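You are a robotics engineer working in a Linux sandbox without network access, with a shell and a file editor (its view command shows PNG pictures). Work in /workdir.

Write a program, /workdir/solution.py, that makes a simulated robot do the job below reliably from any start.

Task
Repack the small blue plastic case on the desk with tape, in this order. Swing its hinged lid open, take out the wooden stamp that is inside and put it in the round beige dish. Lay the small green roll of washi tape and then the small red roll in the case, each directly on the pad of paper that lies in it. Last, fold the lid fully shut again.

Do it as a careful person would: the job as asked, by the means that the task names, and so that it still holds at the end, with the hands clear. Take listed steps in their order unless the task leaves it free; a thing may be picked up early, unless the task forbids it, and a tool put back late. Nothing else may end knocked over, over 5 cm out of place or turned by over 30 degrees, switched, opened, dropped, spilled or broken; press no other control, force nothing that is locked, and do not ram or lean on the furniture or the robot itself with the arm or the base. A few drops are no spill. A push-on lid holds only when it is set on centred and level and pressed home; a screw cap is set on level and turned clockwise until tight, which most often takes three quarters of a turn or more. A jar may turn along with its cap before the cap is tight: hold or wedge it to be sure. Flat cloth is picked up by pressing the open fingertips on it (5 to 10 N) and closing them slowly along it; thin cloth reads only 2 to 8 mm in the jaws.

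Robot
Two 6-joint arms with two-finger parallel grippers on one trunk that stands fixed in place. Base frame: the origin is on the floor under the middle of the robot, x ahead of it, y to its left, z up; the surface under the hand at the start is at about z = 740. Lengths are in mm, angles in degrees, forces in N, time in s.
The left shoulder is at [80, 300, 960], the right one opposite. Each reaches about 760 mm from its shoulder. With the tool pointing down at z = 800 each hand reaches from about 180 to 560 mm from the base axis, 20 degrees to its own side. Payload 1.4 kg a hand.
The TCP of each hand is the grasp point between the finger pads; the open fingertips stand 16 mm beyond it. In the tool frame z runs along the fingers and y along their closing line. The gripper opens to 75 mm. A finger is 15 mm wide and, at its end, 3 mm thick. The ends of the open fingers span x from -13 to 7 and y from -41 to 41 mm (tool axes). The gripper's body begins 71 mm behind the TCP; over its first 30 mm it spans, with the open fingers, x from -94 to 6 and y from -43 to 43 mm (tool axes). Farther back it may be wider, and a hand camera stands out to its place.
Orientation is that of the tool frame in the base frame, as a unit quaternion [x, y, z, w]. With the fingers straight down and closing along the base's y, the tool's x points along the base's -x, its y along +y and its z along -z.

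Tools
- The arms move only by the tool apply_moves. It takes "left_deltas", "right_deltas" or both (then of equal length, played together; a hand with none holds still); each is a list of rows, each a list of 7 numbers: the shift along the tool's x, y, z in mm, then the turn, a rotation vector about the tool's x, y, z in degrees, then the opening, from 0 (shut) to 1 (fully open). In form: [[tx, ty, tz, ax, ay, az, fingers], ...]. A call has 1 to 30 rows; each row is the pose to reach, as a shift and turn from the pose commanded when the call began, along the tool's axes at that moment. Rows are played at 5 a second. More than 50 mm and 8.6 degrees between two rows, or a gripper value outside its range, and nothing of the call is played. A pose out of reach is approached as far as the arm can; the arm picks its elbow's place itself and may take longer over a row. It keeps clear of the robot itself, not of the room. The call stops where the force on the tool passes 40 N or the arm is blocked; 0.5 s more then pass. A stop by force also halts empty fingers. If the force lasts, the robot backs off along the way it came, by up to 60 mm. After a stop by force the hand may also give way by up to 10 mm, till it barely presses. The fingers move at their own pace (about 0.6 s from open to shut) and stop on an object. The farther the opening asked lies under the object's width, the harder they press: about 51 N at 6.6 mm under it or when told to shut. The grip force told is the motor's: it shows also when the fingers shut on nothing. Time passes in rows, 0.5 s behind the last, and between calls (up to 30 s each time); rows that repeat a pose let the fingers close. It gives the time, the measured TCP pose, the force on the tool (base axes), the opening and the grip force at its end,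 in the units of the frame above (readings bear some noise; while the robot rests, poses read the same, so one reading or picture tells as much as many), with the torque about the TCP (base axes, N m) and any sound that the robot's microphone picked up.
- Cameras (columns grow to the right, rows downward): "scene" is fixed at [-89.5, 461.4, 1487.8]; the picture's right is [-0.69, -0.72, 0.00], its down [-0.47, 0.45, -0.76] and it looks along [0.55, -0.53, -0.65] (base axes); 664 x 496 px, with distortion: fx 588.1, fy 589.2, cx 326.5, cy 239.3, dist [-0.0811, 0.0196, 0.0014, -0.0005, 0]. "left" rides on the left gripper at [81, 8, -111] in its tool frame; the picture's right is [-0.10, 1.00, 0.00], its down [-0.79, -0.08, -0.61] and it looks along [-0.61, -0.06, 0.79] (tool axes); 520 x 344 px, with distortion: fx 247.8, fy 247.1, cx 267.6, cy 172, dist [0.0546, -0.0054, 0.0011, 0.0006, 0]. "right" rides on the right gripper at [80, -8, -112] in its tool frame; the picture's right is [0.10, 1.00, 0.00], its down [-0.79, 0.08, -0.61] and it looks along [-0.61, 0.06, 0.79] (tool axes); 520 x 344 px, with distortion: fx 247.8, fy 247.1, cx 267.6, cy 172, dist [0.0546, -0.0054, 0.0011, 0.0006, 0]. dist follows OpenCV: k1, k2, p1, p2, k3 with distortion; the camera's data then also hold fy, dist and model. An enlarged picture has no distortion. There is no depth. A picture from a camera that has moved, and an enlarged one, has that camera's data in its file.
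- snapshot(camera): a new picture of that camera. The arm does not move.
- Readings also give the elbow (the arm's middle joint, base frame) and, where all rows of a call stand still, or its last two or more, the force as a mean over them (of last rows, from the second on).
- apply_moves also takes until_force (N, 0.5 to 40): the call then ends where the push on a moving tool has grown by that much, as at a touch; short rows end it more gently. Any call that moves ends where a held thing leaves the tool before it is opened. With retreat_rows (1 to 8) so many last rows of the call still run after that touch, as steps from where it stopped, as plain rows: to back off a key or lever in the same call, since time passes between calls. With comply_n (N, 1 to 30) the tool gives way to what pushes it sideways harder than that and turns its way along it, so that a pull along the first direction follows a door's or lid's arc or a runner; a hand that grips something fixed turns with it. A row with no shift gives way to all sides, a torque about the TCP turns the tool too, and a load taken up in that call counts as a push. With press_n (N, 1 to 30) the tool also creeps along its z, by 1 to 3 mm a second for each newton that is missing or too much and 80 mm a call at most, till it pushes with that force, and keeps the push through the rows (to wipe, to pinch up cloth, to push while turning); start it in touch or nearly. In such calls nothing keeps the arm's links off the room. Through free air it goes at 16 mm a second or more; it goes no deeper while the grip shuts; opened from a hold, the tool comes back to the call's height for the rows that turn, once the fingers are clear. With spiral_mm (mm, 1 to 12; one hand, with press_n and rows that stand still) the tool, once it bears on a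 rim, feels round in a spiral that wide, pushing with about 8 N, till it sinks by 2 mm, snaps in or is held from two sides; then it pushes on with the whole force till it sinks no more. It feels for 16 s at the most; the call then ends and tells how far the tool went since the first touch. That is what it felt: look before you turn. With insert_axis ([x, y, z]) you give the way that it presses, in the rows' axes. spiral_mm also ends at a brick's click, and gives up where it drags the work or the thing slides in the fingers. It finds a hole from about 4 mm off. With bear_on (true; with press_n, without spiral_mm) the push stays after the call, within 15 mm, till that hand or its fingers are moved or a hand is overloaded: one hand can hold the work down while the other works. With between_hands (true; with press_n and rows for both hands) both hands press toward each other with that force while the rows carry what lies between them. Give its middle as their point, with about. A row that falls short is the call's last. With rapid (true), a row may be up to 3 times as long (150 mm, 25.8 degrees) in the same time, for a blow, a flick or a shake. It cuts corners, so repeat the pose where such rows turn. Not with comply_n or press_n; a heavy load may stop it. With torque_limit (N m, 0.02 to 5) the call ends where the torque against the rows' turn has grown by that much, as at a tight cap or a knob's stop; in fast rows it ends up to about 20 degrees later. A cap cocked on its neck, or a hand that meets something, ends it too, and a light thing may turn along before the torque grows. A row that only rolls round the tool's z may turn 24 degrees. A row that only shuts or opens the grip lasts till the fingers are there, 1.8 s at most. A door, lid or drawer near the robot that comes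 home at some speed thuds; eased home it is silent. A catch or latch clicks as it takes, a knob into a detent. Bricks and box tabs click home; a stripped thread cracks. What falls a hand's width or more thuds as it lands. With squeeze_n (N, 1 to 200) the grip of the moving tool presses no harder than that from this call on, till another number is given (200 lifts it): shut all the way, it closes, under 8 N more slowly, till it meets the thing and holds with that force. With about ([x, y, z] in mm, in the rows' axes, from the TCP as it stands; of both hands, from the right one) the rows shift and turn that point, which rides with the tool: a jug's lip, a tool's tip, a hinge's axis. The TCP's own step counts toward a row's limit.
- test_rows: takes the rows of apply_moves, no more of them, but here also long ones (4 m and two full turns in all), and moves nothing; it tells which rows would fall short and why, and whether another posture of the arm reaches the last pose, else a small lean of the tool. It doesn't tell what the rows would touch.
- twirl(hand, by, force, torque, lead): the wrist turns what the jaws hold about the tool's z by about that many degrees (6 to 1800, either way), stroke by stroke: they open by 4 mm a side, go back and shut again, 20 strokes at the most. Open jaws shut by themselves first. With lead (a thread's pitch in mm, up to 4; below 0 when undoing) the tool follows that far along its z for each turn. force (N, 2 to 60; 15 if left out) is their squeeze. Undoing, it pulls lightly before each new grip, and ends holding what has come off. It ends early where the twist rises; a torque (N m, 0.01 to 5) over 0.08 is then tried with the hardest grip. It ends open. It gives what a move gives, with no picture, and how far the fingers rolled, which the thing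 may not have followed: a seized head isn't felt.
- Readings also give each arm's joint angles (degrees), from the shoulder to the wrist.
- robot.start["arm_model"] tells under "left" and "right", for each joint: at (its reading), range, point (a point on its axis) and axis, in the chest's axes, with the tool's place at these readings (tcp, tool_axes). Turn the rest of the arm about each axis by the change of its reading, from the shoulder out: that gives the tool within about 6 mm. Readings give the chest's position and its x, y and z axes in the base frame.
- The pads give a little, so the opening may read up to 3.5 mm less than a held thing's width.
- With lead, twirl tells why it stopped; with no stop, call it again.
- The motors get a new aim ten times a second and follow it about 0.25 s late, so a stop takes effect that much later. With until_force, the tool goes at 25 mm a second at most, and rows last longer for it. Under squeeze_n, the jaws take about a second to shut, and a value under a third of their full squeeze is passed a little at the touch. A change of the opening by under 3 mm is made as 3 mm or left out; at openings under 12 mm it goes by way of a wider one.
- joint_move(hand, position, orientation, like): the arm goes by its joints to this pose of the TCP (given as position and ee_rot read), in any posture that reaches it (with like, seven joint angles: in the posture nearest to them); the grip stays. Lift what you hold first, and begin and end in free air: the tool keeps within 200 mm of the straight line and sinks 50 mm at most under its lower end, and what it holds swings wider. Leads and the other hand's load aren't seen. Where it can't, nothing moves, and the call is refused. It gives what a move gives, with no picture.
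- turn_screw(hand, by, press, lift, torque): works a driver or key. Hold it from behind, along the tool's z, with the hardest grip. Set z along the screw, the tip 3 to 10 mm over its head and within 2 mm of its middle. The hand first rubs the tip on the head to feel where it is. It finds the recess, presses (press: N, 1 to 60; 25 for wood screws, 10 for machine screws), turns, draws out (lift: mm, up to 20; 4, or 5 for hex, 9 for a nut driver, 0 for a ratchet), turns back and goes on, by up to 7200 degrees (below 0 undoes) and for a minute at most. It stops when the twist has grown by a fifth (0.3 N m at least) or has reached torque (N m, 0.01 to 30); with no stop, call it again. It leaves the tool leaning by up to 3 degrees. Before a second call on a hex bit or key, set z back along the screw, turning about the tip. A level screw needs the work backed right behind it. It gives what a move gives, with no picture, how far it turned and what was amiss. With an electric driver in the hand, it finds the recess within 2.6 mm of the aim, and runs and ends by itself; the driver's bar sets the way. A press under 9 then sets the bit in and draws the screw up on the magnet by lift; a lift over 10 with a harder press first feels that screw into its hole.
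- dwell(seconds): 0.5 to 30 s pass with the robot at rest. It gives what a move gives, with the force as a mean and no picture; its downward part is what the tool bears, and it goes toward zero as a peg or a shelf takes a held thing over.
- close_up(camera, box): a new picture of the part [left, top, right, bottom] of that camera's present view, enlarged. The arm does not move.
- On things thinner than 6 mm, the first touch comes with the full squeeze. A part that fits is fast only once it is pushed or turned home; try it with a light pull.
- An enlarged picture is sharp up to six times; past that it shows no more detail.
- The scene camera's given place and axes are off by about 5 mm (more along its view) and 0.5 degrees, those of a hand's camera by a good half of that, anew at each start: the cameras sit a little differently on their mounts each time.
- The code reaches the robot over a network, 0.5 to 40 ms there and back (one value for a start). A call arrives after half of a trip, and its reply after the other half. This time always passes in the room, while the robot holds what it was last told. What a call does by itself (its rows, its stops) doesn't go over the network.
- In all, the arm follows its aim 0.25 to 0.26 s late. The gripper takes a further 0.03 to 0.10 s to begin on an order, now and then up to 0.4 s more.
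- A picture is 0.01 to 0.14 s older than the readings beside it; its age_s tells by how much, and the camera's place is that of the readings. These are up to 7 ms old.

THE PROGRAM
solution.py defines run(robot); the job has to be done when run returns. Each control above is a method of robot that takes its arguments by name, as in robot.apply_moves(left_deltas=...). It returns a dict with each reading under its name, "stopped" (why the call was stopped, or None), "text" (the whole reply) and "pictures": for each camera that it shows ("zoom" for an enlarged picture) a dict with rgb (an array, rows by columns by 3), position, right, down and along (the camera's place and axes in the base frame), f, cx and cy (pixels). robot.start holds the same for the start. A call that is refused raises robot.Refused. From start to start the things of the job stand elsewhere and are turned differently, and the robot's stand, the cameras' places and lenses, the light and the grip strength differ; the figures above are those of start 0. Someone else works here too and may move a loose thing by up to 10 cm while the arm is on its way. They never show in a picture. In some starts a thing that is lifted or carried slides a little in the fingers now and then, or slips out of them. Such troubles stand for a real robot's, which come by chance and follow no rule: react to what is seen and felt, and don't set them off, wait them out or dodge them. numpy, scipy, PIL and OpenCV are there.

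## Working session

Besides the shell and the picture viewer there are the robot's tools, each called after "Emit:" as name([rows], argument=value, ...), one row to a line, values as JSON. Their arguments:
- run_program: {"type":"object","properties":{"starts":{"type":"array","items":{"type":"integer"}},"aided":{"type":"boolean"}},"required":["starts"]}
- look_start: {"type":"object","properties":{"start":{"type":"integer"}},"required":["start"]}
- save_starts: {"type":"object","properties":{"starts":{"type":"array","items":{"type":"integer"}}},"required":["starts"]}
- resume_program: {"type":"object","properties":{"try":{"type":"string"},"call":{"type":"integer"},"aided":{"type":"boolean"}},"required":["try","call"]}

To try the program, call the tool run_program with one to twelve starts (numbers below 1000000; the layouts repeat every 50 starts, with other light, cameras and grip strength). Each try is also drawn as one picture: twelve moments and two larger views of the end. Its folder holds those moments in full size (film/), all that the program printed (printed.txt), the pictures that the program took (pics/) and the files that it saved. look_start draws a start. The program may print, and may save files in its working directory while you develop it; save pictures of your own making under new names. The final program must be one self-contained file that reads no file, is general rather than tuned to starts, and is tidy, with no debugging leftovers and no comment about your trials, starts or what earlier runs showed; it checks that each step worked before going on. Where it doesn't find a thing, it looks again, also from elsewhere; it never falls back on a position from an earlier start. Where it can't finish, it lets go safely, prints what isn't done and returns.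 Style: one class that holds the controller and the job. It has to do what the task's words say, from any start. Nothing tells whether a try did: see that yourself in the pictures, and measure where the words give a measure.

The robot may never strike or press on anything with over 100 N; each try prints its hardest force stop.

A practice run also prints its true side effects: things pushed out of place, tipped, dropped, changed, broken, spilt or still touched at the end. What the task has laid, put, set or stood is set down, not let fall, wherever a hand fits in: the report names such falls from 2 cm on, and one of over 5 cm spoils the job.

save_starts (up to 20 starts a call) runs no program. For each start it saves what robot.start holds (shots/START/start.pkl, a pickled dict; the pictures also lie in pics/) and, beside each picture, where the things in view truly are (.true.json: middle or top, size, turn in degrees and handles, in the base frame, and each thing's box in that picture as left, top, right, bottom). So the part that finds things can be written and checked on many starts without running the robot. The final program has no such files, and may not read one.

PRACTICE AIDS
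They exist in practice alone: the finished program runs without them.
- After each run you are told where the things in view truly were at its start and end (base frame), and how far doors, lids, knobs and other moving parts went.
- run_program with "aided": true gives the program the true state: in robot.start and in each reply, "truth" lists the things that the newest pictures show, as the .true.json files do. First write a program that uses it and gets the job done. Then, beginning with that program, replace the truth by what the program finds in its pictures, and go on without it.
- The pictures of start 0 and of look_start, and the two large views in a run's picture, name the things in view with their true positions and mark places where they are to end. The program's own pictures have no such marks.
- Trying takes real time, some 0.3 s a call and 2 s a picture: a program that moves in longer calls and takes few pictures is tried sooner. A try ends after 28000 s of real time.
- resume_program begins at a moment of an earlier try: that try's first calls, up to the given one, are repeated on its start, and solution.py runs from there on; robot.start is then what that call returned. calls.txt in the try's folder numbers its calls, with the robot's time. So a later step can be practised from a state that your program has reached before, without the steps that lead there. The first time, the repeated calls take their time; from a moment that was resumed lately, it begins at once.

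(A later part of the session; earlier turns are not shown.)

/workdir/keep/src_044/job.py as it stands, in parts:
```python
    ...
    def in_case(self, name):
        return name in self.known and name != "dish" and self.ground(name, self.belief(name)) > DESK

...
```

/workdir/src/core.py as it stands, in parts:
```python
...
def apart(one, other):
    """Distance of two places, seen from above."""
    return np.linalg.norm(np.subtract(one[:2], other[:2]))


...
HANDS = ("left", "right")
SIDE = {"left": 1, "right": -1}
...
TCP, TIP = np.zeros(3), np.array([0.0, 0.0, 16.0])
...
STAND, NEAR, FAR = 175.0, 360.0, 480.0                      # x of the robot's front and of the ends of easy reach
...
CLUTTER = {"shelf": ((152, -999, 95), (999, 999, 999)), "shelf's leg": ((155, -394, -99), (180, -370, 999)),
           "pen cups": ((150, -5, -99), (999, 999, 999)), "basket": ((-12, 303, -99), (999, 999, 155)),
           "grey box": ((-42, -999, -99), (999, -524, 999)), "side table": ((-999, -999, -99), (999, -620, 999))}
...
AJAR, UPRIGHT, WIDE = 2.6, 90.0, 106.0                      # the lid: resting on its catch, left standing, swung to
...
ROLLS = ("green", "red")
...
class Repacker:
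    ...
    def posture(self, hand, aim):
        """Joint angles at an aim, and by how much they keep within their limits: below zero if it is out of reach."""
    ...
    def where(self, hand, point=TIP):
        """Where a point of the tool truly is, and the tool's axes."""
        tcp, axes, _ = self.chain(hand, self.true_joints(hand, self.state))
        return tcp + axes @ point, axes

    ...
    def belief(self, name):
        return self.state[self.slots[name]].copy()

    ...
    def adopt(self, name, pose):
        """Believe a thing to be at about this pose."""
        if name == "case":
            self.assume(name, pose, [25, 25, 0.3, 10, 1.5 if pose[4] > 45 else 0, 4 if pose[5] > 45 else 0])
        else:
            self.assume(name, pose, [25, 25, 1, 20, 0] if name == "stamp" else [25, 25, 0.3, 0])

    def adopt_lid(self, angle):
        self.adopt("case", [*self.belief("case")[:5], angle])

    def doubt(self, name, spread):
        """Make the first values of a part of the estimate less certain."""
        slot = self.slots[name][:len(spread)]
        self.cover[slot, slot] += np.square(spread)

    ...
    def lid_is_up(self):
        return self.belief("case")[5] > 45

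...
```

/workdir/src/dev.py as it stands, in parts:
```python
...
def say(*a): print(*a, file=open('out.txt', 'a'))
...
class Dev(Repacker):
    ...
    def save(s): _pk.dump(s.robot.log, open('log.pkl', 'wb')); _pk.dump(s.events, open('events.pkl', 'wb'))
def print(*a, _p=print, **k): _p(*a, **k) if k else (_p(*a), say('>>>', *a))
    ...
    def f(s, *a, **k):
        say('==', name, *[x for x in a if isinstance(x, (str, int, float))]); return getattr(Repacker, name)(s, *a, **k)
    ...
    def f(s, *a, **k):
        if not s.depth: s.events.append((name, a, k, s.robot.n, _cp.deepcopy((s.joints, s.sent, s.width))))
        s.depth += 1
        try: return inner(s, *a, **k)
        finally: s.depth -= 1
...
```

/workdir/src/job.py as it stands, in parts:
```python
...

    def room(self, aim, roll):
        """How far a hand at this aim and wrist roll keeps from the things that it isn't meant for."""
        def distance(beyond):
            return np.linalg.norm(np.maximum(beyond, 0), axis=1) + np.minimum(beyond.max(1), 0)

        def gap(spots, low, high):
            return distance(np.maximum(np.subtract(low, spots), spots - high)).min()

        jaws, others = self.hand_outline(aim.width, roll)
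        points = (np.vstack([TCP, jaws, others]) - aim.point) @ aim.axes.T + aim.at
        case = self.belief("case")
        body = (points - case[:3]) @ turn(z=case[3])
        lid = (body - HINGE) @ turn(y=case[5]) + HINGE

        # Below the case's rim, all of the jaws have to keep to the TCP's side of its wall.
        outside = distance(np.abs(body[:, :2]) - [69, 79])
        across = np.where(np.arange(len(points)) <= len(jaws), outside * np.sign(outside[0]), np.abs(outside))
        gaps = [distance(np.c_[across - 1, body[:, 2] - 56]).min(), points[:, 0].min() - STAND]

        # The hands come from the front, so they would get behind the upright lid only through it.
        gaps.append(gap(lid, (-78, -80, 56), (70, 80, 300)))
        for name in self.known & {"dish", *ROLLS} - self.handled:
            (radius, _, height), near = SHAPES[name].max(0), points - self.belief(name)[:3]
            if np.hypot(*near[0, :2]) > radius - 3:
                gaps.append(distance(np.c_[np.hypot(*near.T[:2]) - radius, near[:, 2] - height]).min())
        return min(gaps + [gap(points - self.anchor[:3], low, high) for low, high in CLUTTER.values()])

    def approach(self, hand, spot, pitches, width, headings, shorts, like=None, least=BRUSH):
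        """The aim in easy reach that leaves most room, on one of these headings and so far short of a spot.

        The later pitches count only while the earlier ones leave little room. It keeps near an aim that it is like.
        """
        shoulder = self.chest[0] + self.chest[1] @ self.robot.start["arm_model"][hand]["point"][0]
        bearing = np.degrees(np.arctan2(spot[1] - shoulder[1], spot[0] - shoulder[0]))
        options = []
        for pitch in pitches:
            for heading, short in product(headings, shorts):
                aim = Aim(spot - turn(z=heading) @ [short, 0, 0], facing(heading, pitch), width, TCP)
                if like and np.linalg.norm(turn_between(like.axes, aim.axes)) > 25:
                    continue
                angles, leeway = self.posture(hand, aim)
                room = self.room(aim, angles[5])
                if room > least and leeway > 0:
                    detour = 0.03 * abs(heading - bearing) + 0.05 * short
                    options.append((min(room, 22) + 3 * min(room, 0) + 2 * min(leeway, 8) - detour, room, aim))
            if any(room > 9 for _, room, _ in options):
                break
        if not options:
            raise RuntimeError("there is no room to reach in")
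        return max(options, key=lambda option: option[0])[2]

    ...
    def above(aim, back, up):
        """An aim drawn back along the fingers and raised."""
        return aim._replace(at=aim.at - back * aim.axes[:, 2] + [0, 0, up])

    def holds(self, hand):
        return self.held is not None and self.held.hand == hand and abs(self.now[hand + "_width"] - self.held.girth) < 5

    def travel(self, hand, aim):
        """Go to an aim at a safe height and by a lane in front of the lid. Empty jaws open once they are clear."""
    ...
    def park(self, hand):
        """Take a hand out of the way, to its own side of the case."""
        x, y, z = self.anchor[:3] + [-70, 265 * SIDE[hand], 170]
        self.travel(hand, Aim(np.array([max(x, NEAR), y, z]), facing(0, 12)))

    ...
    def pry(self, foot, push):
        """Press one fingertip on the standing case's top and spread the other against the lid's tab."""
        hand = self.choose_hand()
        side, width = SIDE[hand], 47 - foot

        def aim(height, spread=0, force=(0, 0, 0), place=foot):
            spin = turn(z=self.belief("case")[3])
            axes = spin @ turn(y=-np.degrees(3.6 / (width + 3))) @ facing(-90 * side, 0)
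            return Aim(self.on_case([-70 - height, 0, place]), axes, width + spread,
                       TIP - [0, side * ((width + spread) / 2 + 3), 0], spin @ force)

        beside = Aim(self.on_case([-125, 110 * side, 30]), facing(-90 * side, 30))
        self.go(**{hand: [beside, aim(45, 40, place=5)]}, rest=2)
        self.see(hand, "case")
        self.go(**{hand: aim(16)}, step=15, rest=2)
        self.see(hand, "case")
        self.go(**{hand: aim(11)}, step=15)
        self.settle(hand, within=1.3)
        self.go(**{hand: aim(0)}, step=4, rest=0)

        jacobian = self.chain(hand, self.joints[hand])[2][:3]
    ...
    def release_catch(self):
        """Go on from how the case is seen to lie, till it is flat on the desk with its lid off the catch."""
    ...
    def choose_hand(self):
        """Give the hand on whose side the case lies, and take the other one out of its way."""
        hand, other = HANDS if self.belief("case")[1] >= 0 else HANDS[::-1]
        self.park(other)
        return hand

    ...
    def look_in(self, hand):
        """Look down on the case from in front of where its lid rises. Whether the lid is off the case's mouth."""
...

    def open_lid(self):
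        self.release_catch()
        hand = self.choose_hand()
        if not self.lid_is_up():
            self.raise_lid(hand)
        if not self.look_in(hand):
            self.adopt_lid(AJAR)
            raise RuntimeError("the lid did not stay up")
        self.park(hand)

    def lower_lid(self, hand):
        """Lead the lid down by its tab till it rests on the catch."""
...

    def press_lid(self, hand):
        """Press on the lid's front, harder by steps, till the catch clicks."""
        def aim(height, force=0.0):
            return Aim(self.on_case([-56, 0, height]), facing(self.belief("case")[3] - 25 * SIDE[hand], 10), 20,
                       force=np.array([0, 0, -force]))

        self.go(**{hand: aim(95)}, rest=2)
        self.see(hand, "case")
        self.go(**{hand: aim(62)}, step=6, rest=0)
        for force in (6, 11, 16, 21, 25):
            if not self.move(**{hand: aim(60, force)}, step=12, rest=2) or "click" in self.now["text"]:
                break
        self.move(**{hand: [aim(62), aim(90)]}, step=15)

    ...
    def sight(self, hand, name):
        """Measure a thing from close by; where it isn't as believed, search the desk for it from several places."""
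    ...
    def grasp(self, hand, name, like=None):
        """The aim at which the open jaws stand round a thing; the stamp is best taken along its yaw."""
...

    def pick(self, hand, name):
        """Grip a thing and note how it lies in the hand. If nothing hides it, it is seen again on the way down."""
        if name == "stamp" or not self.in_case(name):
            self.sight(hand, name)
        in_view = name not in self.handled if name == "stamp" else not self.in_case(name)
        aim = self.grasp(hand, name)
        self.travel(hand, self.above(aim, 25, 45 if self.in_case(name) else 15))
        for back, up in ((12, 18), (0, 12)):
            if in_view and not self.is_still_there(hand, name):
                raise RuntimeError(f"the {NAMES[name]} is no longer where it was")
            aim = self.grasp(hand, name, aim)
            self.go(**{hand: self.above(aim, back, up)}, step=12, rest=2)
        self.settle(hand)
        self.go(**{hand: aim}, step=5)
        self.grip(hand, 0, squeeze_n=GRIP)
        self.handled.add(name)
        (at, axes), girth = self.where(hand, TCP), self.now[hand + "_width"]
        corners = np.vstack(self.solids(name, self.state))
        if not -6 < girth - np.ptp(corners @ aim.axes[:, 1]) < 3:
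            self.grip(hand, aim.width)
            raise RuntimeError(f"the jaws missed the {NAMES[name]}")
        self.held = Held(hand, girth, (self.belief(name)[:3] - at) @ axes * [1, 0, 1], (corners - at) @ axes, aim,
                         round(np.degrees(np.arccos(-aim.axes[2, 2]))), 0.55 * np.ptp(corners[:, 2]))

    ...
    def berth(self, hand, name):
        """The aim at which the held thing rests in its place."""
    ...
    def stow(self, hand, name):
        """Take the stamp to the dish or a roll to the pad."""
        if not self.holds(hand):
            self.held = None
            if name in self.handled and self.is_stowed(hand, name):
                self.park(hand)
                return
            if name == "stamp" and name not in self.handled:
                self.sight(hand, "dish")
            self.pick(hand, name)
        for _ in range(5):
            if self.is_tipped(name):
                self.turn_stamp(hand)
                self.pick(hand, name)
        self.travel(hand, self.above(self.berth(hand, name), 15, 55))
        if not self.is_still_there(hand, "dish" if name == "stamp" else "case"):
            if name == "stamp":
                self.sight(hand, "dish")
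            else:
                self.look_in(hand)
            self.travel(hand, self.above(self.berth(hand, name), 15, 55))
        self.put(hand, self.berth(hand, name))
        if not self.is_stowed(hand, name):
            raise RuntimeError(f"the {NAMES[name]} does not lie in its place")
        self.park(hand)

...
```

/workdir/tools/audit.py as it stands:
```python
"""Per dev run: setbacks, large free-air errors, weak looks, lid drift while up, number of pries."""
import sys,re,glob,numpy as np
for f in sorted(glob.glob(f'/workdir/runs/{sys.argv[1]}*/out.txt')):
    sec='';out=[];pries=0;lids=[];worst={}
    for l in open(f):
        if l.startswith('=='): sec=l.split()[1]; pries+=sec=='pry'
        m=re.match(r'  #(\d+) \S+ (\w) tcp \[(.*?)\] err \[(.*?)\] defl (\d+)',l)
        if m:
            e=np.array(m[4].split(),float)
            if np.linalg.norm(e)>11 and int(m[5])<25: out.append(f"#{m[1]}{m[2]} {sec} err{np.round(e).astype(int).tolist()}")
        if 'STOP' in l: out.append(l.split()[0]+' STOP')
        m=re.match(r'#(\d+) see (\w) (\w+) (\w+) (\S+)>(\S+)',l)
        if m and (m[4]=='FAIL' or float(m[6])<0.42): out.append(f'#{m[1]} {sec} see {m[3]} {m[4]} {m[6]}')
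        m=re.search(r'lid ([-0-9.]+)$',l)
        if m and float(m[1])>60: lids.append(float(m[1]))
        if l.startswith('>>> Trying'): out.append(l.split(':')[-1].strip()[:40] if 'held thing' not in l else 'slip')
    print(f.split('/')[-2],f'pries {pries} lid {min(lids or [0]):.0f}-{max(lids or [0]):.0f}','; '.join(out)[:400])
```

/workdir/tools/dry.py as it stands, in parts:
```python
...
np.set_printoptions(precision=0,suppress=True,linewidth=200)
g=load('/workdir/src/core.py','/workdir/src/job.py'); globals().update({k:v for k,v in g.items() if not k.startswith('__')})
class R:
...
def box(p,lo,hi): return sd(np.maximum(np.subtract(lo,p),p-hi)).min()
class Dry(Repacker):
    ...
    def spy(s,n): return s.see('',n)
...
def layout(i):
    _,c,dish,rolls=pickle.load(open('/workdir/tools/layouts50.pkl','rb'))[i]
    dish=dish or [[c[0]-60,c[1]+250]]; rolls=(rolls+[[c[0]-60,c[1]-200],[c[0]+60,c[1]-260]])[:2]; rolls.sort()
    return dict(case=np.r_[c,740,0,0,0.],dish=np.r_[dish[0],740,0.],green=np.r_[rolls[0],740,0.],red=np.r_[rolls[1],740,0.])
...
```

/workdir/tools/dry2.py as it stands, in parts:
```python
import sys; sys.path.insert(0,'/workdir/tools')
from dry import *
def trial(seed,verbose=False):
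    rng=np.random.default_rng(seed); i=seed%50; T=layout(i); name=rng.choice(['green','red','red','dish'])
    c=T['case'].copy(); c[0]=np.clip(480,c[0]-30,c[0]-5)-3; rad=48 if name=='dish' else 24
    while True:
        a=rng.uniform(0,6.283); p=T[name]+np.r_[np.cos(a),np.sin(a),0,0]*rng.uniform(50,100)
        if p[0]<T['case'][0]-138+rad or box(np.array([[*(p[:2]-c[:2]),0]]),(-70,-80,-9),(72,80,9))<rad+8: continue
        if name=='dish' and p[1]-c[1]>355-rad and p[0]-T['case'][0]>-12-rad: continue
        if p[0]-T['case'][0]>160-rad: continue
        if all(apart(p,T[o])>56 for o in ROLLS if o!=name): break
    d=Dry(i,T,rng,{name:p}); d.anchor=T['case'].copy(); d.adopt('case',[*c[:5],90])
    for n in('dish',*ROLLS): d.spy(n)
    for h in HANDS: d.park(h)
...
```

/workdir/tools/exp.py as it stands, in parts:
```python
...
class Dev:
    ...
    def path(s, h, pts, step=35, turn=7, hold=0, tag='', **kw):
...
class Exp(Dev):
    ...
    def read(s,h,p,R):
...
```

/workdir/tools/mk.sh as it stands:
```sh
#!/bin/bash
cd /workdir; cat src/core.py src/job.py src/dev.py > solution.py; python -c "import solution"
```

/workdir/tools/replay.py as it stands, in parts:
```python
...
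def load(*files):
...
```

```bash
cd /workdir && python - <<'EOF'
import re
p='src/job.py'; s=open(p).read()
s=s.replace('''    def room(self, aim, roll):
        """How far a hand at this aim and wrist roll keeps from the things that it isn't meant for."""''','''    def gaps(self, aim, roll):
        """How far a hand at this aim and wrist roll keeps from the lid, and from each other thing in its way."""''')
s=s.replace('''        # Below the case's rim, all of the jaws have to keep to the TCP's side of its wall.
        outside = distance(np.abs(body[:, :2]) - [69, 79])
        across = np.where(np.arange(len(points)) <= len(jaws), outside * np.sign(outside[0]), np.abs(outside))
        gaps = [distance(np.c_[across - 1, body[:, 2] - 56]).min(), points[:, 0].min() - STAND]

        # The hands come from the front, so they would get behind the upright lid only through it.
        gaps.append(gap(lid, (-78, -80, 56), (70, 80, 300)))
''','''        # The hands come from the front, so they would get behind the upright lid only through it.
        gaps = [gap(lid, (-78, -80, 56), (70, 80, 300 if self.lid_is_up() else 60)), points[:, 0].min() - STAND]

        # Below the case's rim, all of the jaws have to keep to the TCP's side of its wall.
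        outside = distance(np.abs(body[:, :2]) - [69, 79])
        across = np.where(np.arange(len(points)) <= len(jaws), outside * np.sign(outside[0]), np.abs(outside))
        gaps.append(distance(np.c_[across - 1, body[:, 2] - 56]).min())
''')
s=s.replace('''        return min(gaps + [gap(points - self.anchor[:3], low, high) for low, high in CLUTTER.values()])''','''        return gaps + [gap(points - self.anchor[:3], low, high) for low, high in CLUTTER.values()]''')
s=s.replace("room = self.room(aim, angles[5])","room = min(self.gaps(aim, angles[5]))")
open(p,'w').write(s)
EOF
cat > /tmp/rooms.py <<'EOF'
import sys; sys.path.insert(0,'/workdir/tools')
from dry import *
def rf(d,hand,plan,lid):
    st=d.state.copy(); d.state[d.slots['case'][5]]=lid
    try:
        a=plan(); G=d.gaps(a,d.posture(hand,a)[0][5]); return G[0],min(G[1:]),np.degrees(np.arctan2(a.axes[1,2],a.axes[0,2]))
    except RuntimeError: return -11,-11,0
    finally: d.state=st
for seed in range(0,700):
    rng=np.random.default_rng(seed); i=seed%50; T=layout(i); name=['green','red'][seed//50%2]
    c=T['case'].copy(); c[0]=np.clip(480,c[0]-30,c[0]-5)-3; rad=24
    while True:
        a=rng.uniform(0,6.283); p=T[name]+np.r_[np.cos(a),np.sin(a),0,0]*rng.uniform(50,100)*(seed>=100)
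        if seed<100: break
        if p[0]<T['case'][0]-138+rad or box(np.array([[*(p[:2]-c[:2]),0]]),(-70,-80,-9),(72,80,9))<rad+8: continue
        if p[0]-T['case'][0]>160-rad: continue
        if all(apart(p,T[o])>56 for o in ROLLS if o!=name): break
    T[name]=p
    d=Dry(i,T,rng); d.anchor=T['case'].copy(); d.adopt('case',[*c[:5],90])
    for n in('dish',*ROLLS): d.spy(n)
    d.handled|={'green'} if name=='red' else set()
    hand='right'; plan=lambda:d.grasp('right',name)
    up=rf(d,hand,plan,90)
    if up[0]<15 or up[1]<3: print(seed,name,T['case'][:2],p[:2]-c[:2],'up',np.array(up),'down',np.array(rf(d,hand,plan,AJAR)),flush=True)
EOF
time python /tmp/rooms.py
```

```text
98 red [510.  20.] [ 139. -136.] up [ 1. -2. 40.] down [19. 21.  0.]
118 green [460.  70.] [  69. -167.] up [ 15.   8. -10.] down [ 13.   9. -10.]
152 red [410.  20.] [ 132. -112.] up [-11 -11   0] down [ 3.  3. 10.]
173 red [410.  20.] [  94. -138.] up [12. 15. 40.] down [10. 11. 30.]
253 red [460.  20.] [ 111. -145.] up [ 4. 11. 30.] down [16. 14. 20.]
291 red [460.  20.] [126. -84.] up [-11 -11   0] down [-0.  2.  0.]
331 green [460. -30.] [  18. -112.] up [12. 18. 90.] down [18. 18. 90.]
388 red [510. -30.] [ 124. -134.] up [ 7.  6. 50.] down [16. 10. 30.]
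417 green [460. -30.] [ 100. -160.] up [13. 14.  0.] down [21. 22. 10.]
443 green [460.  20.] [ 113. -116.] up [-4. -8. 50.] down [ 2.  1. 30.]
452 red [410.  20.] [ 109. -149.] up [ 8. 12. 30.] down [11. 12. 10.]
469 red [510.  20.] [ 151. -143.] up [-2.  5. 20.] down [30. 14.  0.]
491 red [460.  20.] [107. -94.] up [-8. -8. 60.] down [ -2.  -1. -10.]
545 green [410.  20.] [  87. -142.] up [10. 15. 40.] down [13. 14. 20.]
552 red [410.  20.] [104. -93.] up [-8. -6. 60.] down [ -2.  -1. -10.]
591 red [460.  20.] [141. -66.] up [-11 -11   0] down [4. 1. 0.]
594 red [410. -30.] [  95. -151.] up [14. 12. 40.] down [21. 23. 20.]
598 red [510.  20.] [132. -82.] up [-11 -11   0] down [ 1.  4. 20.]
643 green [460.  20.] [ 100. -137.] up [ 8. 12. 40.] down [ 9. 11. 20.]
656 red [510. -30.] [ 136. -108.] up [-11 -11   0] down [ 7. 11. 10.]
669 red [510.  20.] [ 153. -124.] up [-11 -11   0] down [14. 12.  0.]
675 red [460.  20.] [ 143. -160.] up [13. 10.  0.] down [27. 10.  0.]
real	0m56.792s
user	0m56.202s
sys	0m0.429s
```

```bash
cd /workdir && python - <<'EOF'
p='src/job.py'; s=open(p).read()
def rep(a,b):
    global s
    assert s.count(a)==1,(s.count(a),a)
    s=s.replace(a,b)
rep('''        """Give the hand on whose side the case lies, and take the other one out of its way."""
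        hand, other = HANDS if self.belief("case")[1] >= 0 else HANDS[::-1]
''','''        """Give an empty hand, best the one on whose side the case lies, and take the other one out of its way."""
        hand, other = sorted(HANDS, key=lambda each: (self.holds(each), SIDE[each] * self.belief("case")[1] < 0))
''')
rep('''    def open_lid(self):
        self.release_catch()
        hand''','''    def open_lid(self):
        if not any(map(self.holds, HANDS)):
            self.release_catch()
        hand''')
rep('''    def press_lid(self, hand):''','''    def fold_lid(self):
        """Bring the lid down on its catch, unless it is seen to be down. Gives the hand that is then over it."""
        hand = self.choose_hand()
        self.doubt("case", [2, 2, 0, 1, 0, 3 * self.lid_is_up()])
        if self.look_in(hand):
            self.lower_lid(hand)
            if self.look_in(hand):
                self.adopt_lid(UPRIGHT)
                raise RuntimeError("the lid did not come down")
        elif self.lid_is_up():
            self.adopt_lid(AJAR)
        return hand

    def press_lid(self, hand):''')
rep('''        hand = self.choose_hand()
        self.doubt("case", [2, 2, 0, 1, 0, 3 * self.lid_is_up()])
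        if self.look_in(hand):
            self.lower_lid(hand)
            if self.look_in(hand):
                self.adopt_lid(UPRIGHT)
                raise RuntimeError("the lid did not come down")
        elif self.lid_is_up():
            self.adopt_lid(AJAR)
        self.press_lid(hand)
''','''        self.press_lid(self.fold_lid())
''')
rep('''    def pick(self, hand, name):
        """Grip a thing and note how it lies in the hand. If nothing hides it, it is seen again on the way down."""
        if name == "stamp" or not self.in_case(name):
            self.sight(hand, name)
''','''    def lid_bars(self, hand, name):
        """Whether the upright lid leaves too little room to take a roll from the desk."""
        if name not in ROLLS or self.in_case(name) or not self.lid_is_up():
            return False
        with suppress(RuntimeError):
            aim = self.grasp(hand, name)
            return self.gaps(aim, self.posture(hand, aim)[0][5])[0] < 7
        return True

    def pick(self, hand, name):
        """Grip a thing and note how it lies in the hand. If nothing hides it, it is seen again on the way down."""
        if name == "stamp" or not self.in_case(name):
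            self.sight(hand, name)
        if self.lid_bars(hand, name):
            self.park(self.fold_lid())
            self.sight(hand, name)
''')
rep('''                self.pick(hand, name)
        self.travel(hand, self.above(self.berth(hand, name), 15, 55))
        if not self.is_still''','''                self.pick(hand, name)
        if not self.lid_is_up():
            self.open_lid()
        self.travel(hand, self.above(self.berth(hand, name), 15, 55))
        if not self.is_still''')
open(p,'w').write(s)
EOF
time python tools/dry.py "[48,42,0]"; time python tools/dry2.py "range(0,120)"
```

```text
48 [510.  20.] stow red:stand 0
42 [510.  20.] stand_case:dish 1
32 [460.  70.] dish at [ 31. 287.] stow stamp:basket -12
45 [410.  20.] dish at [-51. 236.] stow stamp:stand 1
98 [510.  20.] red at [125. -83.] stow red:stand -2 | stow red:wall 2 | park:wall 2
118 [460.  70.] red at [ 119. -139.] stow red:stand -28
real	0m17.357s
user	0m17.502s
sys	0m0.028s

real	2m55.282s
user	2m52.291s
sys	0m0.088s
```

```bash
cd /workdir && cat > /tmp/dbg.py <<'EOF'
import sys; sys.path.insert(0,'/workdir/tools')
from dry2 import *
import traceback
old=Dry.note
last=[None]
def note(s,key,v):
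    if key=='stand' and v<5:
        st=[f.name for f in traceback.extract_stack() if 'job' in f.filename or f.filename=='<string>']
        t=(tuple(st))
        if t!=last[0] or v<-20: print(st,v,[s.where(h,TCP)[0] for h in HANDS])
        last[0]=t
    old(s,key,v)
Dry.note=note
trial(118)
EOF
python /tmp/dbg.py | head -30
```

```text
['stow', 'pick', 'fold_lid', 'lower_lid', 'swing', 'go', 'move'] 3.8639774910352003 [array([388.,  70., 855.]), array([ 387., -195.,  926.])]
['stow', 'pick', 'fold_lid', 'lower_lid', 'go', 'move'] -2.912203427559831 [array([380.,  70., 832.]), array([ 387., -195.,  926.])]
['stow', 'pick', 'fold_lid', 'lower_lid', 'go', 'move'] -20.79278241838267 [array([361.,  72., 830.]), array([ 387., -195.,  926.])]
['stow', 'pick', 'fold_lid', 'lower_lid', 'go', 'move'] -21.995741502615203 [array([360.,  72., 832.]), array([ 387., -195.,  926.])]
['stow', 'pick', 'fold_lid', 'lower_lid', 'go', 'move'] -23.237077481312127 [array([359.,  72., 833.]), array([ 387., -195.,  926.])]
['stow', 'pick', 'fold_lid', 'lower_lid', 'go', 'move'] -24.443652218484488 [array([357.,  73., 835.]), array([ 387., -195.,  926.])]
['stow', 'pick', 'fold_lid', 'lower_lid', 'go', 'move'] -25.643088752254954 [array([356.,  73., 836.]), array([ 387., -195.,  926.])]
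['stow', 'pick', 'fold_lid', 'lower_lid', 'go', 'move'] -26.88069066292195 [array([355.,  73., 837.]), array([ 387., -195.,  926.])]
['stow', 'pick', 'fold_lid', 'lower_lid', 'go', 'move'] -28.08353943766417 [array([354.,  73., 839.]), array([ 387., -195.,  926.])]
['stow', 'pick', 'fold_lid', 'lower_lid', 'go', 'move'] -28.08353943766417 [array([354.,  73., 839.]), array([ 387., -195.,  926.])]
['stow', 'pick', 'fold_lid', 'lower_lid', 'go', 'move'] -28.08353943766417 [array([354.,  73., 839.]), array([ 387., -195.,  926.])]
['stow', 'pick', 'fold_lid', 'lower_lid', 'go', 'move'] -28.08353943766417 [array([354.,  73., 839.]), array([ 387., -195.,  926.])]
['stow', 'pick', 'fold_lid', 'travel', 'go', 'move'] -28.083681172394762 [array([354.,  73., 839.]), array([ 387., -195.,  926.])]
['stow', 'pick', 'fold_lid', 'travel', 'go', 'move'] -28.084156998160807 [array([354.,  73., 840.]), array([ 387., -195.,  926.])]
['stow', 'pick', 'fold_lid', 'travel', 'go', 'move'] -28.084939127560176 [array([354.,  73., 840.]), array([ 387., -195.,  926.])]
['stow', 'pick', 'fold_lid', 'travel', 'go', 'move'] -27.352714106593254 [array([354.,  73., 846.]), array([ 387., -195.,  926.])]
['stow', 'pick', 'fold_lid', 'travel', 'go', 'move'] -26.671242029113728 [array([355.,  73., 851.]), array([ 387., -195.,  926.])]
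['stow', 'pick', 'fold_lid', 'travel', 'go', 'move'] -26.08211537751572 [array([356.,  73., 857.]), array([ 387., -195.,  926.])]
['stow', 'pick', 'fold_lid', 'travel', 'go', 'move'] -25.34772906867309 [array([356.,  73., 862.]), array([ 387., -195.,  926.])]
['stow', 'pick', 'fold_lid', 'travel', 'go', 'move'] -24.66488181134045 [array([357.,  73., 868.]), array([ 387., -195.,  926.])]
['stow', 'pick', 'fold_lid', 'travel', 'go', 'move'] -24.07525944711668 [array([358.,  73., 874.]), array([ 387., -195.,  926.])]
['stow', 'pick', 'fold_lid', 'travel', 'go', 'move'] -23.33893645213621 [array([359.,  73., 879.]), array([ 387., -195.,  926.])]
['stow', 'pick', 'fold_lid', 'travel', 'go', 'move'] -22.65482872143599 [array([359.,  73., 885.]), array([ 387., -195.,  926.])]
['stow', 'pick', 'fold_lid', 'travel', 'go', 'move'] -22.064666830354668 [array([360.,  73., 891.]), array([ 387., -195.,  926.])]
['stow', 'open_lid', 'raise_lid', 'go', 'move'] 4.523529614240999 [array([349., 148., 877.]), array([ 387., -195.,  926.])]
['stow', 'open_lid', 'raise_lid', 'go', 'move'] -20.929022389609827 [array([345., 129., 872.]), array([ 387., -195.,  926.])]
['stow', 'open_lid', 'raise_lid', 'go', 'move'] -26.59149961899098 [array([344., 125., 871.]), array([ 387., -195.,  926.])]
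['stow', 'open_lid', 'raise_lid', 'go', 'move'] -31.71106685196233 [array([343., 121., 869.]), array([ 387., -195.,  926.])]
['stow', 'open_lid', 'raise_lid', 'go', 'move'] -36.75217764155852 [array([342., 116., 868.]), array([ 387., -195.,  926.])]
['stow', 'open_lid', 'raise_lid', 'go', 'move'] -41.411423181617636 [array([341., 111., 867.]), array([ 387., -195.,  926.])]
```

```bash
cd /workdir && python - <<'EOF'
import pickle,collections
L=pickle.load(open('tools/layouts50.pkl','rb'))
d=collections.defaultdict(list)
for i,c,*_ in L: d[tuple(c)].append(i)
for k in sorted(d): print(k,d[k])
EOF
cat src/faults3.py; tools/mk.sh
```

```text
(410.0, -30.0) [44]
(410.0, 20.0) [0, 2, 15, 23, 45]
(410.0, 70.0) [37]
(460.0, -30.0) [7, 8, 16, 17, 21, 26, 31, 46]
(460.0, 20.0) [1, 3, 10, 11, 13, 14, 22, 25, 29, 35, 41, 43]
(460.0, 70.0) [5, 9, 12, 18, 28, 30, 32, 34, 39, 47, 49]
(510.0, -30.0) [4, 6, 38, 40]
(510.0, 20.0) [19, 20, 24, 42, 48]
(510.0, 70.0) [27, 33, 36]

class Stop(BaseException): pass
class Faulty(Dev):
    used = False
    def pick(s, hand, name):
        super().pick(hand, name)
        if name == 'stamp' and not s.used:
            s.used = True
            say('INJECT roll'); s.state[s.slots['stamp'][4]] = 1
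    def stow(s, hand, name):
        if name != 'stamp': raise Stop()
        super().stow(hand, name)
def run(robot):
    d = Faulty(robot)
    try: d.run()
    except Stop: pass
    except Exception: say(_tb.format_exc()[-700:])
    finally: d.save()
```

Emit:
run_program(starts=[206,98], aided=true)

```text
start 206: the program ran to its end; ended at 345 s after 176 calls; force stops 0; side effects: none; picture: runs/071_start206/film.png
truly, at the start (base frame, mm): autumn leaves project case lid middle [509.0, -30.0, 798.0], turned to -0.0 degrees (shut 0.0, open 170.0); rubber stamp middle [510.0, -30.0, 771.0], turned -180.0 degrees; sorting dish middle [467.0, 132.0, 758.0], turned -53.0 degrees; washi tape middle [554.0, -206.0, 747.0], turned -138.0 degrees; paper pad middle [510.0, -30.0, 750.0], turned -90.0 degrees; washi tape middle [410.0, -269.0, 747.0], turned 28.0 degrees; class card middle [450.0, -430.0, 741.0], turned -180.0 degrees; sequin packet middle [586.0, 385.0, 875.0], turned 179.0 degrees; sequin packet middle [582.0, 387.0, 846.0], turned 180.0 degrees; sequin packet middle [586.0, 386.0, 817.0], turned 178.0 degrees; sequin packet middle [581.0, 393.0, 788.0], turned -179.0 degrees; basket middle [585.0, 390.0, 802.0], turned -90.0 degrees; sequin packet middle [582.0, 389.0, 759.0], turned -178.0 degrees; stapler arm middle [685.0, 239.0, 781.0], turned to -0.0 degrees (shut 0.0, open 9.0); project case middle [510.0, -30.0, 768.0], turned -90.0 degrees; stapler middle [685.0, 240.0, 756.0], turned -100.0 degrees
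truly, at the end (base frame, mm): autumn leaves project case lid middle [483.0, -32.0, 798.0], turned to -0.0 degrees (shut 0.0, open 170.0); rubber stamp middle [469.0, 133.0, 760.0], turned 161.0 degrees; sorting dish middle [468.0, 132.0, 758.0], turned -54.0 degrees; washi tape middle [469.0, -11.0, 763.0], turned -170.0 degrees; paper pad middle [494.0, -33.0, 750.0], turned -88.0 degrees; washi tape middle [507.0, -54.0, 763.0], turned 15.0 degrees; sequin packet middle [586.0, 385.0, 875.0], turned 179.0 degrees; class card middle [450.0, -430.0, 741.0], turned -180.0 degrees; sequin packet middle [582.0, 387.0, 846.0], turned 180.0 degrees; basket middle [585.0, 390.0, 802.0], turned -90.0 degrees; gel pen middle [705.0, -209.0, 979.0], turned -31.0 degrees; gel pen middle [717.0, -240.0, 1006.0], turned -177.0 degrees; gel pen middle [720.0, -318.0, 1006.0], turned 180.0 degrees; coloured pencil middle [698.0, 114.0, 910.0], turned -176.0 degrees; stapler arm middle [685.0, 239.0, 781.0], turned to -0.0 degrees (shut 0.0, open 9.0); gel pen middle [720.0, -350.0, 1006.0], turned 180.0 degrees
truly, parts that move: autumn leaves project case lid turns from 0 (shut) to 170 (open) degrees: -0 at the start, -0 to 105.1 on the way, -0 at the end; stapler arm turns from 0 (shut) to 9 (open) degrees: -0 at the start, -0 to -0 on the way, -0 at the end
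Trying to put the stamp in the dish: stopped in row 6 (left hand): the held thing left the tool; the commanded pose is now the measured one
The case is repacked and shut.

start 98: the program ran to its end; ended at 405 s after 195 calls; force stops 0; side effects: none; picture: runs/071_start98/film.png
truly, at the start (base frame, mm): autumn leaves project case lid middle [509.0, 20.0, 798.0], turned to -0.0 degrees (shut 0.0, open 170.0); rubber stamp middle [510.0, 20.0, 771.0], turned -180.0 degrees; sorting dish middle [479.0, 245.0, 758.0], turned 134.0 degrees; washi tape middle [425.0, -143.0, 747.0], turned 157.0 degrees; paper pad middle [510.0, 20.0, 750.0], turned -90.0 degrees; washi tape middle [616.0, -116.0, 747.0], turned 57.0 degrees; class card middle [450.0, -380.0, 741.0], turned -180.0 degrees; sequin packet middle [586.0, 435.0, 875.0], turned 179.0 degrees; sequin packet middle [582.0, 437.0, 846.0], turned 180.0 degrees; sequin packet middle [586.0, 436.0, 817.0], turned 178.0 degrees; sequin packet middle [581.0, 443.0, 788.0], turned -179.0 degrees; basket middle [585.0, 440.0, 802.0], turned -90.0 degrees; sequin packet middle [582.0, 439.0, 759.0], turned -178.0 degrees; stapler arm middle [685.0, 289.0, 781.0], turned to -0.0 degrees (shut 0.0, open 9.0); stapler middle [685.0, 290.0, 756.0], turned -100.0 degrees; project case middle [510.0, 20.0, 768.0], turned -90.0 degrees
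truly, at the end (base frame, mm): autumn leaves project case lid middle [480.0, 20.0, 798.0], turned to -0.0 degrees (shut 0.0, open 170.0); rubber stamp middle [474.0, 250.0, 760.0], turned -169.0 degrees; sorting dish middle [478.0, 247.0, 758.0], turned 134.0 degrees; washi tape middle [464.0, 41.0, 763.0], turned 167.0 degrees; paper pad middle [491.0, 20.0, 750.0], turned -90.0 degrees; washi tape middle [506.0, -2.0, 763.0], turned 47.0 degrees; sequin packet middle [586.0, 435.0, 875.0], turned 179.0 degrees; class card middle [450.0, -380.0, 741.0], turned -180.0 degrees; basket middle [585.0, 440.0, 802.0], turned -90.0 degrees; coloured pencil middle [698.0, 164.0, 910.0], turned -176.0 degrees; stapler arm middle [685.0, 289.0, 781.0], turned to -0.0 degrees (shut 0.0, open 9.0); gel pen middle [705.0, -159.0, 979.0], turned -31.0 degrees; coloured pencil middle [696.0, 148.0, 910.0], turned -117.0 degrees; gel pen middle [720.0, -268.0, 1006.0], turned 180.0 degrees; gel pen middle [717.0, -190.0, 1006.0], turned -177.0 degrees; coloured pencil middle [712.0, 170.0, 910.0], turned 124.0 degrees
truly, parts that move: autumn leaves project case lid turns from 0 (shut) to 170 (open) degrees: -0 at the start, -0 to 108 on the way, -0 at the end; stapler arm turns from 0 (shut) to 9 (open) degrees: -0 at the start, -0 to -0 on the way, -0 at the end
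Trying to lay the green roll in the case: the green roll is no longer where it was
The case is repacked and shut.
```

```bash
cd /workdir && grep -n "^==" runs/071_start98/out.txt | tail -22 | tr '\n' ' '; python tools/audit.py 071; cat > src/faults4.py <<'EOF'

class Faulty(Dev):
    used = False
    def lid_bars(s, hand, name):
        if name == 'red' and not s.used:
            s.used = True; say('INJECT lid bars'); return True
        return super().lid_bars(hand, name)
def run(robot):
    d = Faulty(robot)
    try: d.run()
    except Exception: say(_tb.format_exc()[-700:])
    finally: d.save()
EOF
cat src/core.py src/job.py src/dev.py src/faults4.py > solution.py
```

```text
85:== sight left stamp 98:== put left 108:== sight left dish 112:== stow right green 113:== pick right green 114:== sight right green 120:== back_off 123:== stow right green 124:== pick right green 125:== sight right green 138:== put right 151:== stow right red 152:== pick right red 153:== sight right red 159:== lower_lid left 168:== sight right red 179:== raise_lid left 194:== put right 207:== shut_lid 211:== lower_lid left 219:== press_lid left 229:== withdraw 071_start206 pries 1 lid 89-91 #86 STOP; slip; #145 sight see case ok 0.21
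071_start98 pries 1 lid 89-91 the green roll is no longer where it was; #164 raise_lid see case ok 0.17
```

Emit:
run_program(starts=[244,217,238,237], aided=true)

```text
start 244: the program ran to its end; ended at 425 s after 207 calls; force stops 0; side effects: none; picture: runs/072_start244/film.png
truly, at the start (base frame, mm): autumn leaves project case lid middle [409.0, -30.0, 798.0], turned to -0.0 degrees (shut 0.0, open 170.0); rubber stamp middle [410.0, -30.0, 771.0], turned -180.0 degrees; sorting dish middle [313.0, 161.0, 758.0], turned 160.0 degrees; washi tape middle [304.0, -230.0, 747.0], turned 174.0 degrees; paper pad middle [410.0, -30.0, 750.0], turned -90.0 degrees; washi tape middle [506.0, -253.0, 747.0], turned 69.0 degrees; sequin packet middle [486.0, 385.0, 875.0], turned 179.0 degrees; sequin packet middle [482.0, 387.0, 846.0], turned 180.0 degrees; sequin packet middle [486.0, 386.0, 817.0], turned 178.0 degrees; basket middle [485.0, 390.0, 802.0], turned -90.0 degrees; sequin packet middle [481.0, 393.0, 788.0], turned -179.0 degrees; sequin packet middle [482.0, 389.0, 759.0], turned -178.0 degrees; class card middle [350.0, -430.0, 741.0], turned -180.0 degrees; stapler arm middle [585.0, 239.0, 781.0], turned to -0.0 degrees (shut 0.0, open 9.0); stapler middle [585.0, 240.0, 756.0], turned -100.0 degrees; gel pen middle [620.0, -318.0, 1006.0], turned 180.0 degrees
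truly, at the end (base frame, mm): autumn leaves project case lid middle [403.0, -30.0, 798.0], turned to -0.0 degrees (shut 0.0, open 170.0); rubber stamp middle [309.0, 163.0, 760.0], turned 131.0 degrees; sorting dish middle [315.0, 160.0, 758.0], turned 160.0 degrees; washi tape middle [388.0, -9.0, 763.0], turned 133.0 degrees; paper pad middle [414.0, -29.0, 750.0], turned -89.0 degrees; washi tape middle [428.0, -53.0, 763.0], turned 58.0 degrees; sequin packet middle [482.0, 387.0, 846.0], turned 180.0 degrees; class card middle [350.0, -430.0, 741.0], turned -180.0 degrees; sequin packet middle [486.0, 386.0, 817.0], turned 178.0 degrees; basket middle [485.0, 390.0, 802.0], turned -90.0 degrees; sequin packet middle [481.0, 393.0, 788.0], turned -179.0 degrees; sequin packet middle [482.0, 389.0, 759.0], turned -178.0 degrees; gel pen middle [605.0, -209.0, 979.0], turned -31.0 degrees; gel pen middle [617.0, -240.0, 1006.0], turned -177.0 degrees; gel pen middle [620.0, -318.0, 1006.0], turned 180.0 degrees; gel pen middle [620.0, -350.0, 1006.0], turned 180.0 degrees
truly, parts that move: autumn leaves project case lid turns from 0 (shut) to 170 (open) degrees: -0 at the start, -0 to 108.3 on the way, -0 at the end; stapler arm turns from 0 (shut) to 9 (open) degrees: -0 at the start, -0 to -0 on the way, -0 at the end
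Trying to lay the red roll in the case: stopped in row 6 (right hand): the held thing left the tool; the commanded pose is now the measured one
The case is repacked and shut.

start 217: the program ran to its end; ended at 434 s after 203 calls; force stops 0; side effects: none; picture: runs/072_start217/film.png
truly, at the start (base frame, mm): autumn leaves project case lid middle [459.0, -30.0, 798.0], turned to -0.0 degrees (shut 0.0, open 170.0); rubber stamp middle [460.0, -30.0, 771.0], turned -180.0 degrees; sorting dish middle [427.0, 137.0, 758.0], turned -139.0 degrees; washi tape middle [484.0, -169.0, 747.0], turned -113.0 degrees; paper pad middle [460.0, -30.0, 750.0], turned -90.0 degrees; washi tape middle [541.0, -400.0, 747.0], turned 125.0 degrees; sequin packet middle [536.0, 385.0, 875.0], turned 179.0 degrees; sequin packet middle [532.0, 387.0, 846.0], turned 180.0 degrees; sequin packet middle [536.0, 386.0, 817.0], turned 178.0 degrees; sequin packet middle [531.0, 393.0, 788.0], turned -179.0 degrees; basket middle [535.0, 390.0, 802.0], turned -90.0 degrees; class card middle [400.0, -430.0, 741.0], turned -180.0 degrees; sequin packet middle [532.0, 389.0, 759.0], turned -178.0 degrees; stapler arm middle [635.0, 239.0, 781.0], turned to -0.0 degrees (shut 0.0, open 9.0); stapler middle [635.0, 240.0, 756.0], turned -100.0 degrees; gel pen middle [670.0, -318.0, 1006.0], turned 180.0 degrees
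truly, at the end (base frame, mm): autumn leaves project case lid middle [456.0, -28.0, 798.0], turned to -0.0 degrees (shut 0.0, open 170.0); rubber stamp middle [430.0, 139.0, 760.0], turned 161.0 degrees; sorting dish middle [428.0, 137.0, 758.0], turned -139.0 degrees; washi tape middle [442.0, -6.0, 763.0], turned -152.0 degrees; paper pad middle [466.0, -28.0, 750.0], turned -89.0 degrees; washi tape middle [481.0, -49.0, 763.0], turned 125.0 degrees; sequin packet middle [536.0, 385.0, 875.0], turned 179.0 degrees; sequin packet middle [532.0, 387.0, 846.0], turned 180.0 degrees; class card middle [400.0, -430.0, 741.0], turned -180.0 degrees; sequin packet middle [536.0, 386.0, 817.0], turned 178.0 degrees; basket middle [535.0, 390.0, 802.0], turned -90.0 degrees; sequin packet middle [531.0, 393.0, 788.0], turned -179.0 degrees; sequin packet middle [532.0, 389.0, 759.0], turned -178.0 degrees; gel pen middle [655.0, -209.0, 979.0], turned -31.0 degrees; gel pen middle [667.0, -240.0, 1006.0], turned -177.0 degrees; gel pen middle [670.0, -318.0, 1006.0], turned 180.0 degrees
truly, parts that move: autumn leaves project case lid turns from 0 (shut) to 170 (open) degrees: -0 at the start, -0 to 107.2 on the way, -0 at the end; stapler arm turns from 0 (shut) to 9 (open) degrees: -0 at the start, -0 to -0 on the way, -0 at the end
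Trying to put the stamp in the dish: stopped in row 5 (left hand): the held thing left the tool; the commanded pose is now the measured one
The case is repacked and shut.

start 238: the program ran to its end; ended at 392 s after 186 calls; force stops 0; side effects: none; picture: runs/072_start238/film.png
truly, at the start (base frame, mm): autumn leaves project case lid middle [509.0, -30.0, 798.0], turned to -0.0 degrees (shut 0.0, open 170.0); rubber stamp middle [510.0, -30.0, 771.0], turned -180.0 degrees; sorting dish middle [436.0, 157.0, 758.0], turned 98.0 degrees; washi tape middle [482.0, -201.0, 747.0], turned -166.0 degrees; paper pad middle [510.0, -30.0, 750.0], turned -90.0 degrees; washi tape middle [568.0, -251.0, 747.0], turned -69.0 degrees; class card middle [450.0, -430.0, 741.0], turned -180.0 degrees; sequin packet middle [586.0, 385.0, 875.0], turned 179.0 degrees; sequin packet middle [582.0, 387.0, 846.0], turned 180.0 degrees; sequin packet middle [586.0, 386.0, 817.0], turned 178.0 degrees; sequin packet middle [581.0, 393.0, 788.0], turned -179.0 degrees; basket middle [585.0, 390.0, 802.0], turned -90.0 degrees; sequin packet middle [582.0, 389.0, 759.0], turned -178.0 degrees; stapler arm middle [685.0, 239.0, 781.0], turned to -0.0 degrees (shut 0.0, open 9.0); project case middle [510.0, -30.0, 768.0], turned -90.0 degrees; stapler middle [685.0, 240.0, 756.0], turned -100.0 degrees
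truly, at the end (base frame, mm): autumn leaves project case lid middle [488.0, -34.0, 798.0], turned to -0.0 degrees (shut 0.0, open 170.0); rubber stamp middle [436.0, 159.0, 760.0], turned 159.0 degrees; sorting dish middle [436.0, 158.0, 758.0], turned 99.0 degrees; washi tape middle [472.0, -11.0, 763.0], turned -157.0 degrees; paper pad middle [497.0, -37.0, 750.0], turned -91.0 degrees; washi tape middle [511.0, -58.0, 763.0], turned -90.0 degrees; sequin packet middle [586.0, 385.0, 875.0], turned 179.0 degrees; sequin packet middle [582.0, 387.0, 846.0], turned 180.0 degrees; class card middle [450.0, -430.0, 741.0], turned -180.0 degrees; sequin packet middle [586.0, 386.0, 817.0], turned 178.0 degrees; basket middle [585.0, 390.0, 802.0], turned -90.0 degrees; coloured pencil middle [698.0, 114.0, 910.0], turned -176.0 degrees; stapler arm middle [685.0, 239.0, 781.0], turned to -0.0 degrees (shut 0.0, open 9.0); coloured pencil middle [696.0, 98.0, 910.0], turned -117.0 degrees; gel pen middle [705.0, -209.0, 979.0], turned -31.0 degrees; coloured pencil middle [712.0, 120.0, 910.0], turned 124.0 degrees
truly, parts that move: autumn leaves project case lid turns from 0 (shut) to 170 (open) degrees: -0 at the start, -0 to 107 on the way, -0 at the end; stapler arm turns from 0 (shut) to 9 (open) degrees: -0 at the start, -0 to -0 on the way, -0 at the end
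The case is repacked and shut.

start 237: the program ran to its end; ended at 407 s after 198 calls; force stops 0; side effects: none; picture: runs/072_start237/film.png
truly, at the start (base frame, mm): autumn leaves project case lid middle [409.0, 70.0, 798.0], turned to -0.0 degrees (shut 0.0, open 170.0); rubber stamp middle [410.0, 70.0, 771.0], turned -180.0 degrees; sorting dish middle [462.0, 230.0, 758.0], turned -99.0 degrees; washi tape middle [305.0, -164.0, 747.0], turned 56.0 degrees; paper pad middle [410.0, 70.0, 750.0], turned -90.0 degrees; washi tape middle [507.0, -234.0, 747.0], turned 61.0 degrees; class card middle [350.0, -330.0, 741.0], turned -180.0 degrees; sequin packet middle [486.0, 485.0, 875.0], turned 179.0 degrees; sequin packet middle [482.0, 487.0, 846.0], turned 180.0 degrees; sequin packet middle [486.0, 486.0, 817.0], turned 178.0 degrees; stapler arm middle [585.0, 339.0, 781.0], turned to -0.0 degrees (shut 0.0, open 9.0); coloured pencil middle [598.0, 214.0, 910.0], turned -176.0 degrees; coloured pencil middle [596.0, 198.0, 910.0], turned -117.0 degrees; basket middle [485.0, 490.0, 802.0], turned -90.0 degrees; coloured pencil middle [612.0, 220.0, 910.0], turned 124.0 degrees; stapler middle [585.0, 340.0, 756.0], turned -100.0 degrees
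truly, at the end (base frame, mm): autumn leaves project case lid middle [411.0, 74.0, 798.0], turned to -0.0 degrees (shut 0.0, open 170.0); rubber stamp middle [464.0, 231.0, 760.0], turned 152.0 degrees; sorting dish middle [463.0, 230.0, 758.0], turned -100.0 degrees; washi tape middle [394.0, 93.0, 763.0], turned 7.0 degrees; paper pad middle [422.0, 74.0, 750.0], turned -87.0 degrees; washi tape middle [439.0, 54.0, 763.0], turned 50.0 degrees; sequin packet middle [486.0, 485.0, 875.0], turned 179.0 degrees; sequin packet middle [482.0, 487.0, 846.0], turned 180.0 degrees; class card middle [350.0, -330.0, 741.0], turned -180.0 degrees; sequin packet middle [486.0, 486.0, 817.0], turned 178.0 degrees; basket middle [485.0, 490.0, 802.0], turned -90.0 degrees; sequin packet middle [481.0, 493.0, 788.0], turned -179.0 degrees; sequin packet middle [482.0, 489.0, 759.0], turned -178.0 degrees; gel pen middle [605.0, -109.0, 979.0], turned -31.0 degrees; gel pen middle [620.0, -218.0, 1006.0], turned 180.0 degrees; gel pen middle [617.0, -140.0, 1006.0], turned -177.0 degrees
truly, parts that move: autumn leaves project case lid turns from 0 (shut) to 170 (open) degrees: -0 at the start, -0 to 106.9 on the way, -0 at the end; stapler arm turns from 0 (shut) to 9 (open) degrees: -0 at the start, -0 to -0 on the way, -0 at the end
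The case is repacked and shut.
```

```bash
cd /workdir && python tools/audit.py 072; grep -n -A14 "== raise_lid" runs/071_start98/out.txt | tail -15 | cut -c1-230; ls runs/071_start98/v164*
```

```text
072_start217 pries 1 lid 90-91 #87 STOP; slip; #172 raise_lid see case ok 0.18
072_start237 pries 1 lid 92-92 #168 raise_lid see case ok 0.19
072_start238 pries 1 lid 89-90 #155 raise_lid see case ok 0.18
072_start244 pries 1 lid 89-93 #142 STOP; slip; #176 raise_lid see case ok 0.20
179:== raise_lid left
180-  #151 302.0 l tcp [385.6  24.9 819.9] err [ 0.5  1.9 -0.1] defl 4 F [-1.3, 2.8, 3.0] w 59.8 0.1
181-#152 see l case ok 0.81>0.78 [158/159 158/159 158/159 158/159 158/159 158/159 100/100 104/104 155/155 158/158 48/50 158/159 45/46 147/147 146/147 146/147 147/147 146/147 146/147 95/96 95/96 105/106 94/95 61/64 145/146 45/46] [
182-  #153 305.1 l tcp [403.8  24.2 811. ] err [ 0.3  1.5 -0.7] defl 4 F [-1.8, 3.0, 1.7] w 49.8 0.0
183-  #154 307.8 l tcp [416.4  24.2 835. ] err [-0.1  1.4 -3.7] defl 10 F [-0.1, -0.7, -3.1] w 49.8 0.2
184-  #155 308.8 l tcp [415.3  23.2 850.3] err [ 1.6  1.8 -2.7] defl 8 F [0.0, 1.5, -2.7] w 38.2 0.2
185-  #156 313.9 l tcp [591.   22.9 935.6] err [1.  1.1 3. ] defl 7 F [0.0, 0.6, 1.2] w 29.3 0.0
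186-  #157 315.8 l tcp [549.7  22.  937.5] err [ 1.1  0.3 -2.3] defl 6 F [6.2, -2.5, 1.1] w 29.3 0.0
187-  #158 318.0 l tcp [536.1  49.4 968.8] err [ 0.1  0.3 -1.8] defl 5 F [4.7, -2.0, 1.3] w 56.1 0.0
188-  #159 320.9 l tcp [444.9  40.9 979.5] err [ 0.6  0.9 -0.6] defl 3 F [-4.6, 4.6, -3.0] w 75.0 0.0
189-  #160 323.0 l tcp [420.1  48.2 892.3] err [0.1 0.3 1.6] defl 8 F [-0.2, 1.0, 1.3] w 75.0 0.1
190-#161 see l case ok 0.96>0.77 [182/182 182/182 182/182 182/182 182/182 182/182 182/182 182/182 182/182 182/182 117/121 182/182 182/182] [482.3  22.6 740.1   0.    0.   91.8] dpiv [1.3 2.6 0.1] dtab [1.9 2.6 0. ] lid 91.4
191-  #162 328.1 l tcp [436.9 285.6 924.9] err [-2.3  1.1 -0.8] defl 2 F [-2.7, -0.1, -1.4] w 75.0 0.0
192-  #163 332.5 r tcp [494.6   4.4 839.5] err [-0.3 -0.4 -1. ] defl 3 F [-4.7, -4.8, -1.0] w 46.2 14.8
193-#164 see r case ok 0.30>0.17 [189/190 189/190 189/190 189/190 189/190 189/190 189/190 189/190 54/54 189/190 189/190 189/190 189/190] [482.9  22.2 740.2  -0.2   0.   91.7] dpiv [1.9 2.  0.2] dtab [2.3 2.  0.1] lid 91.4
runs/071_start98/v164_right_case.jpg
```

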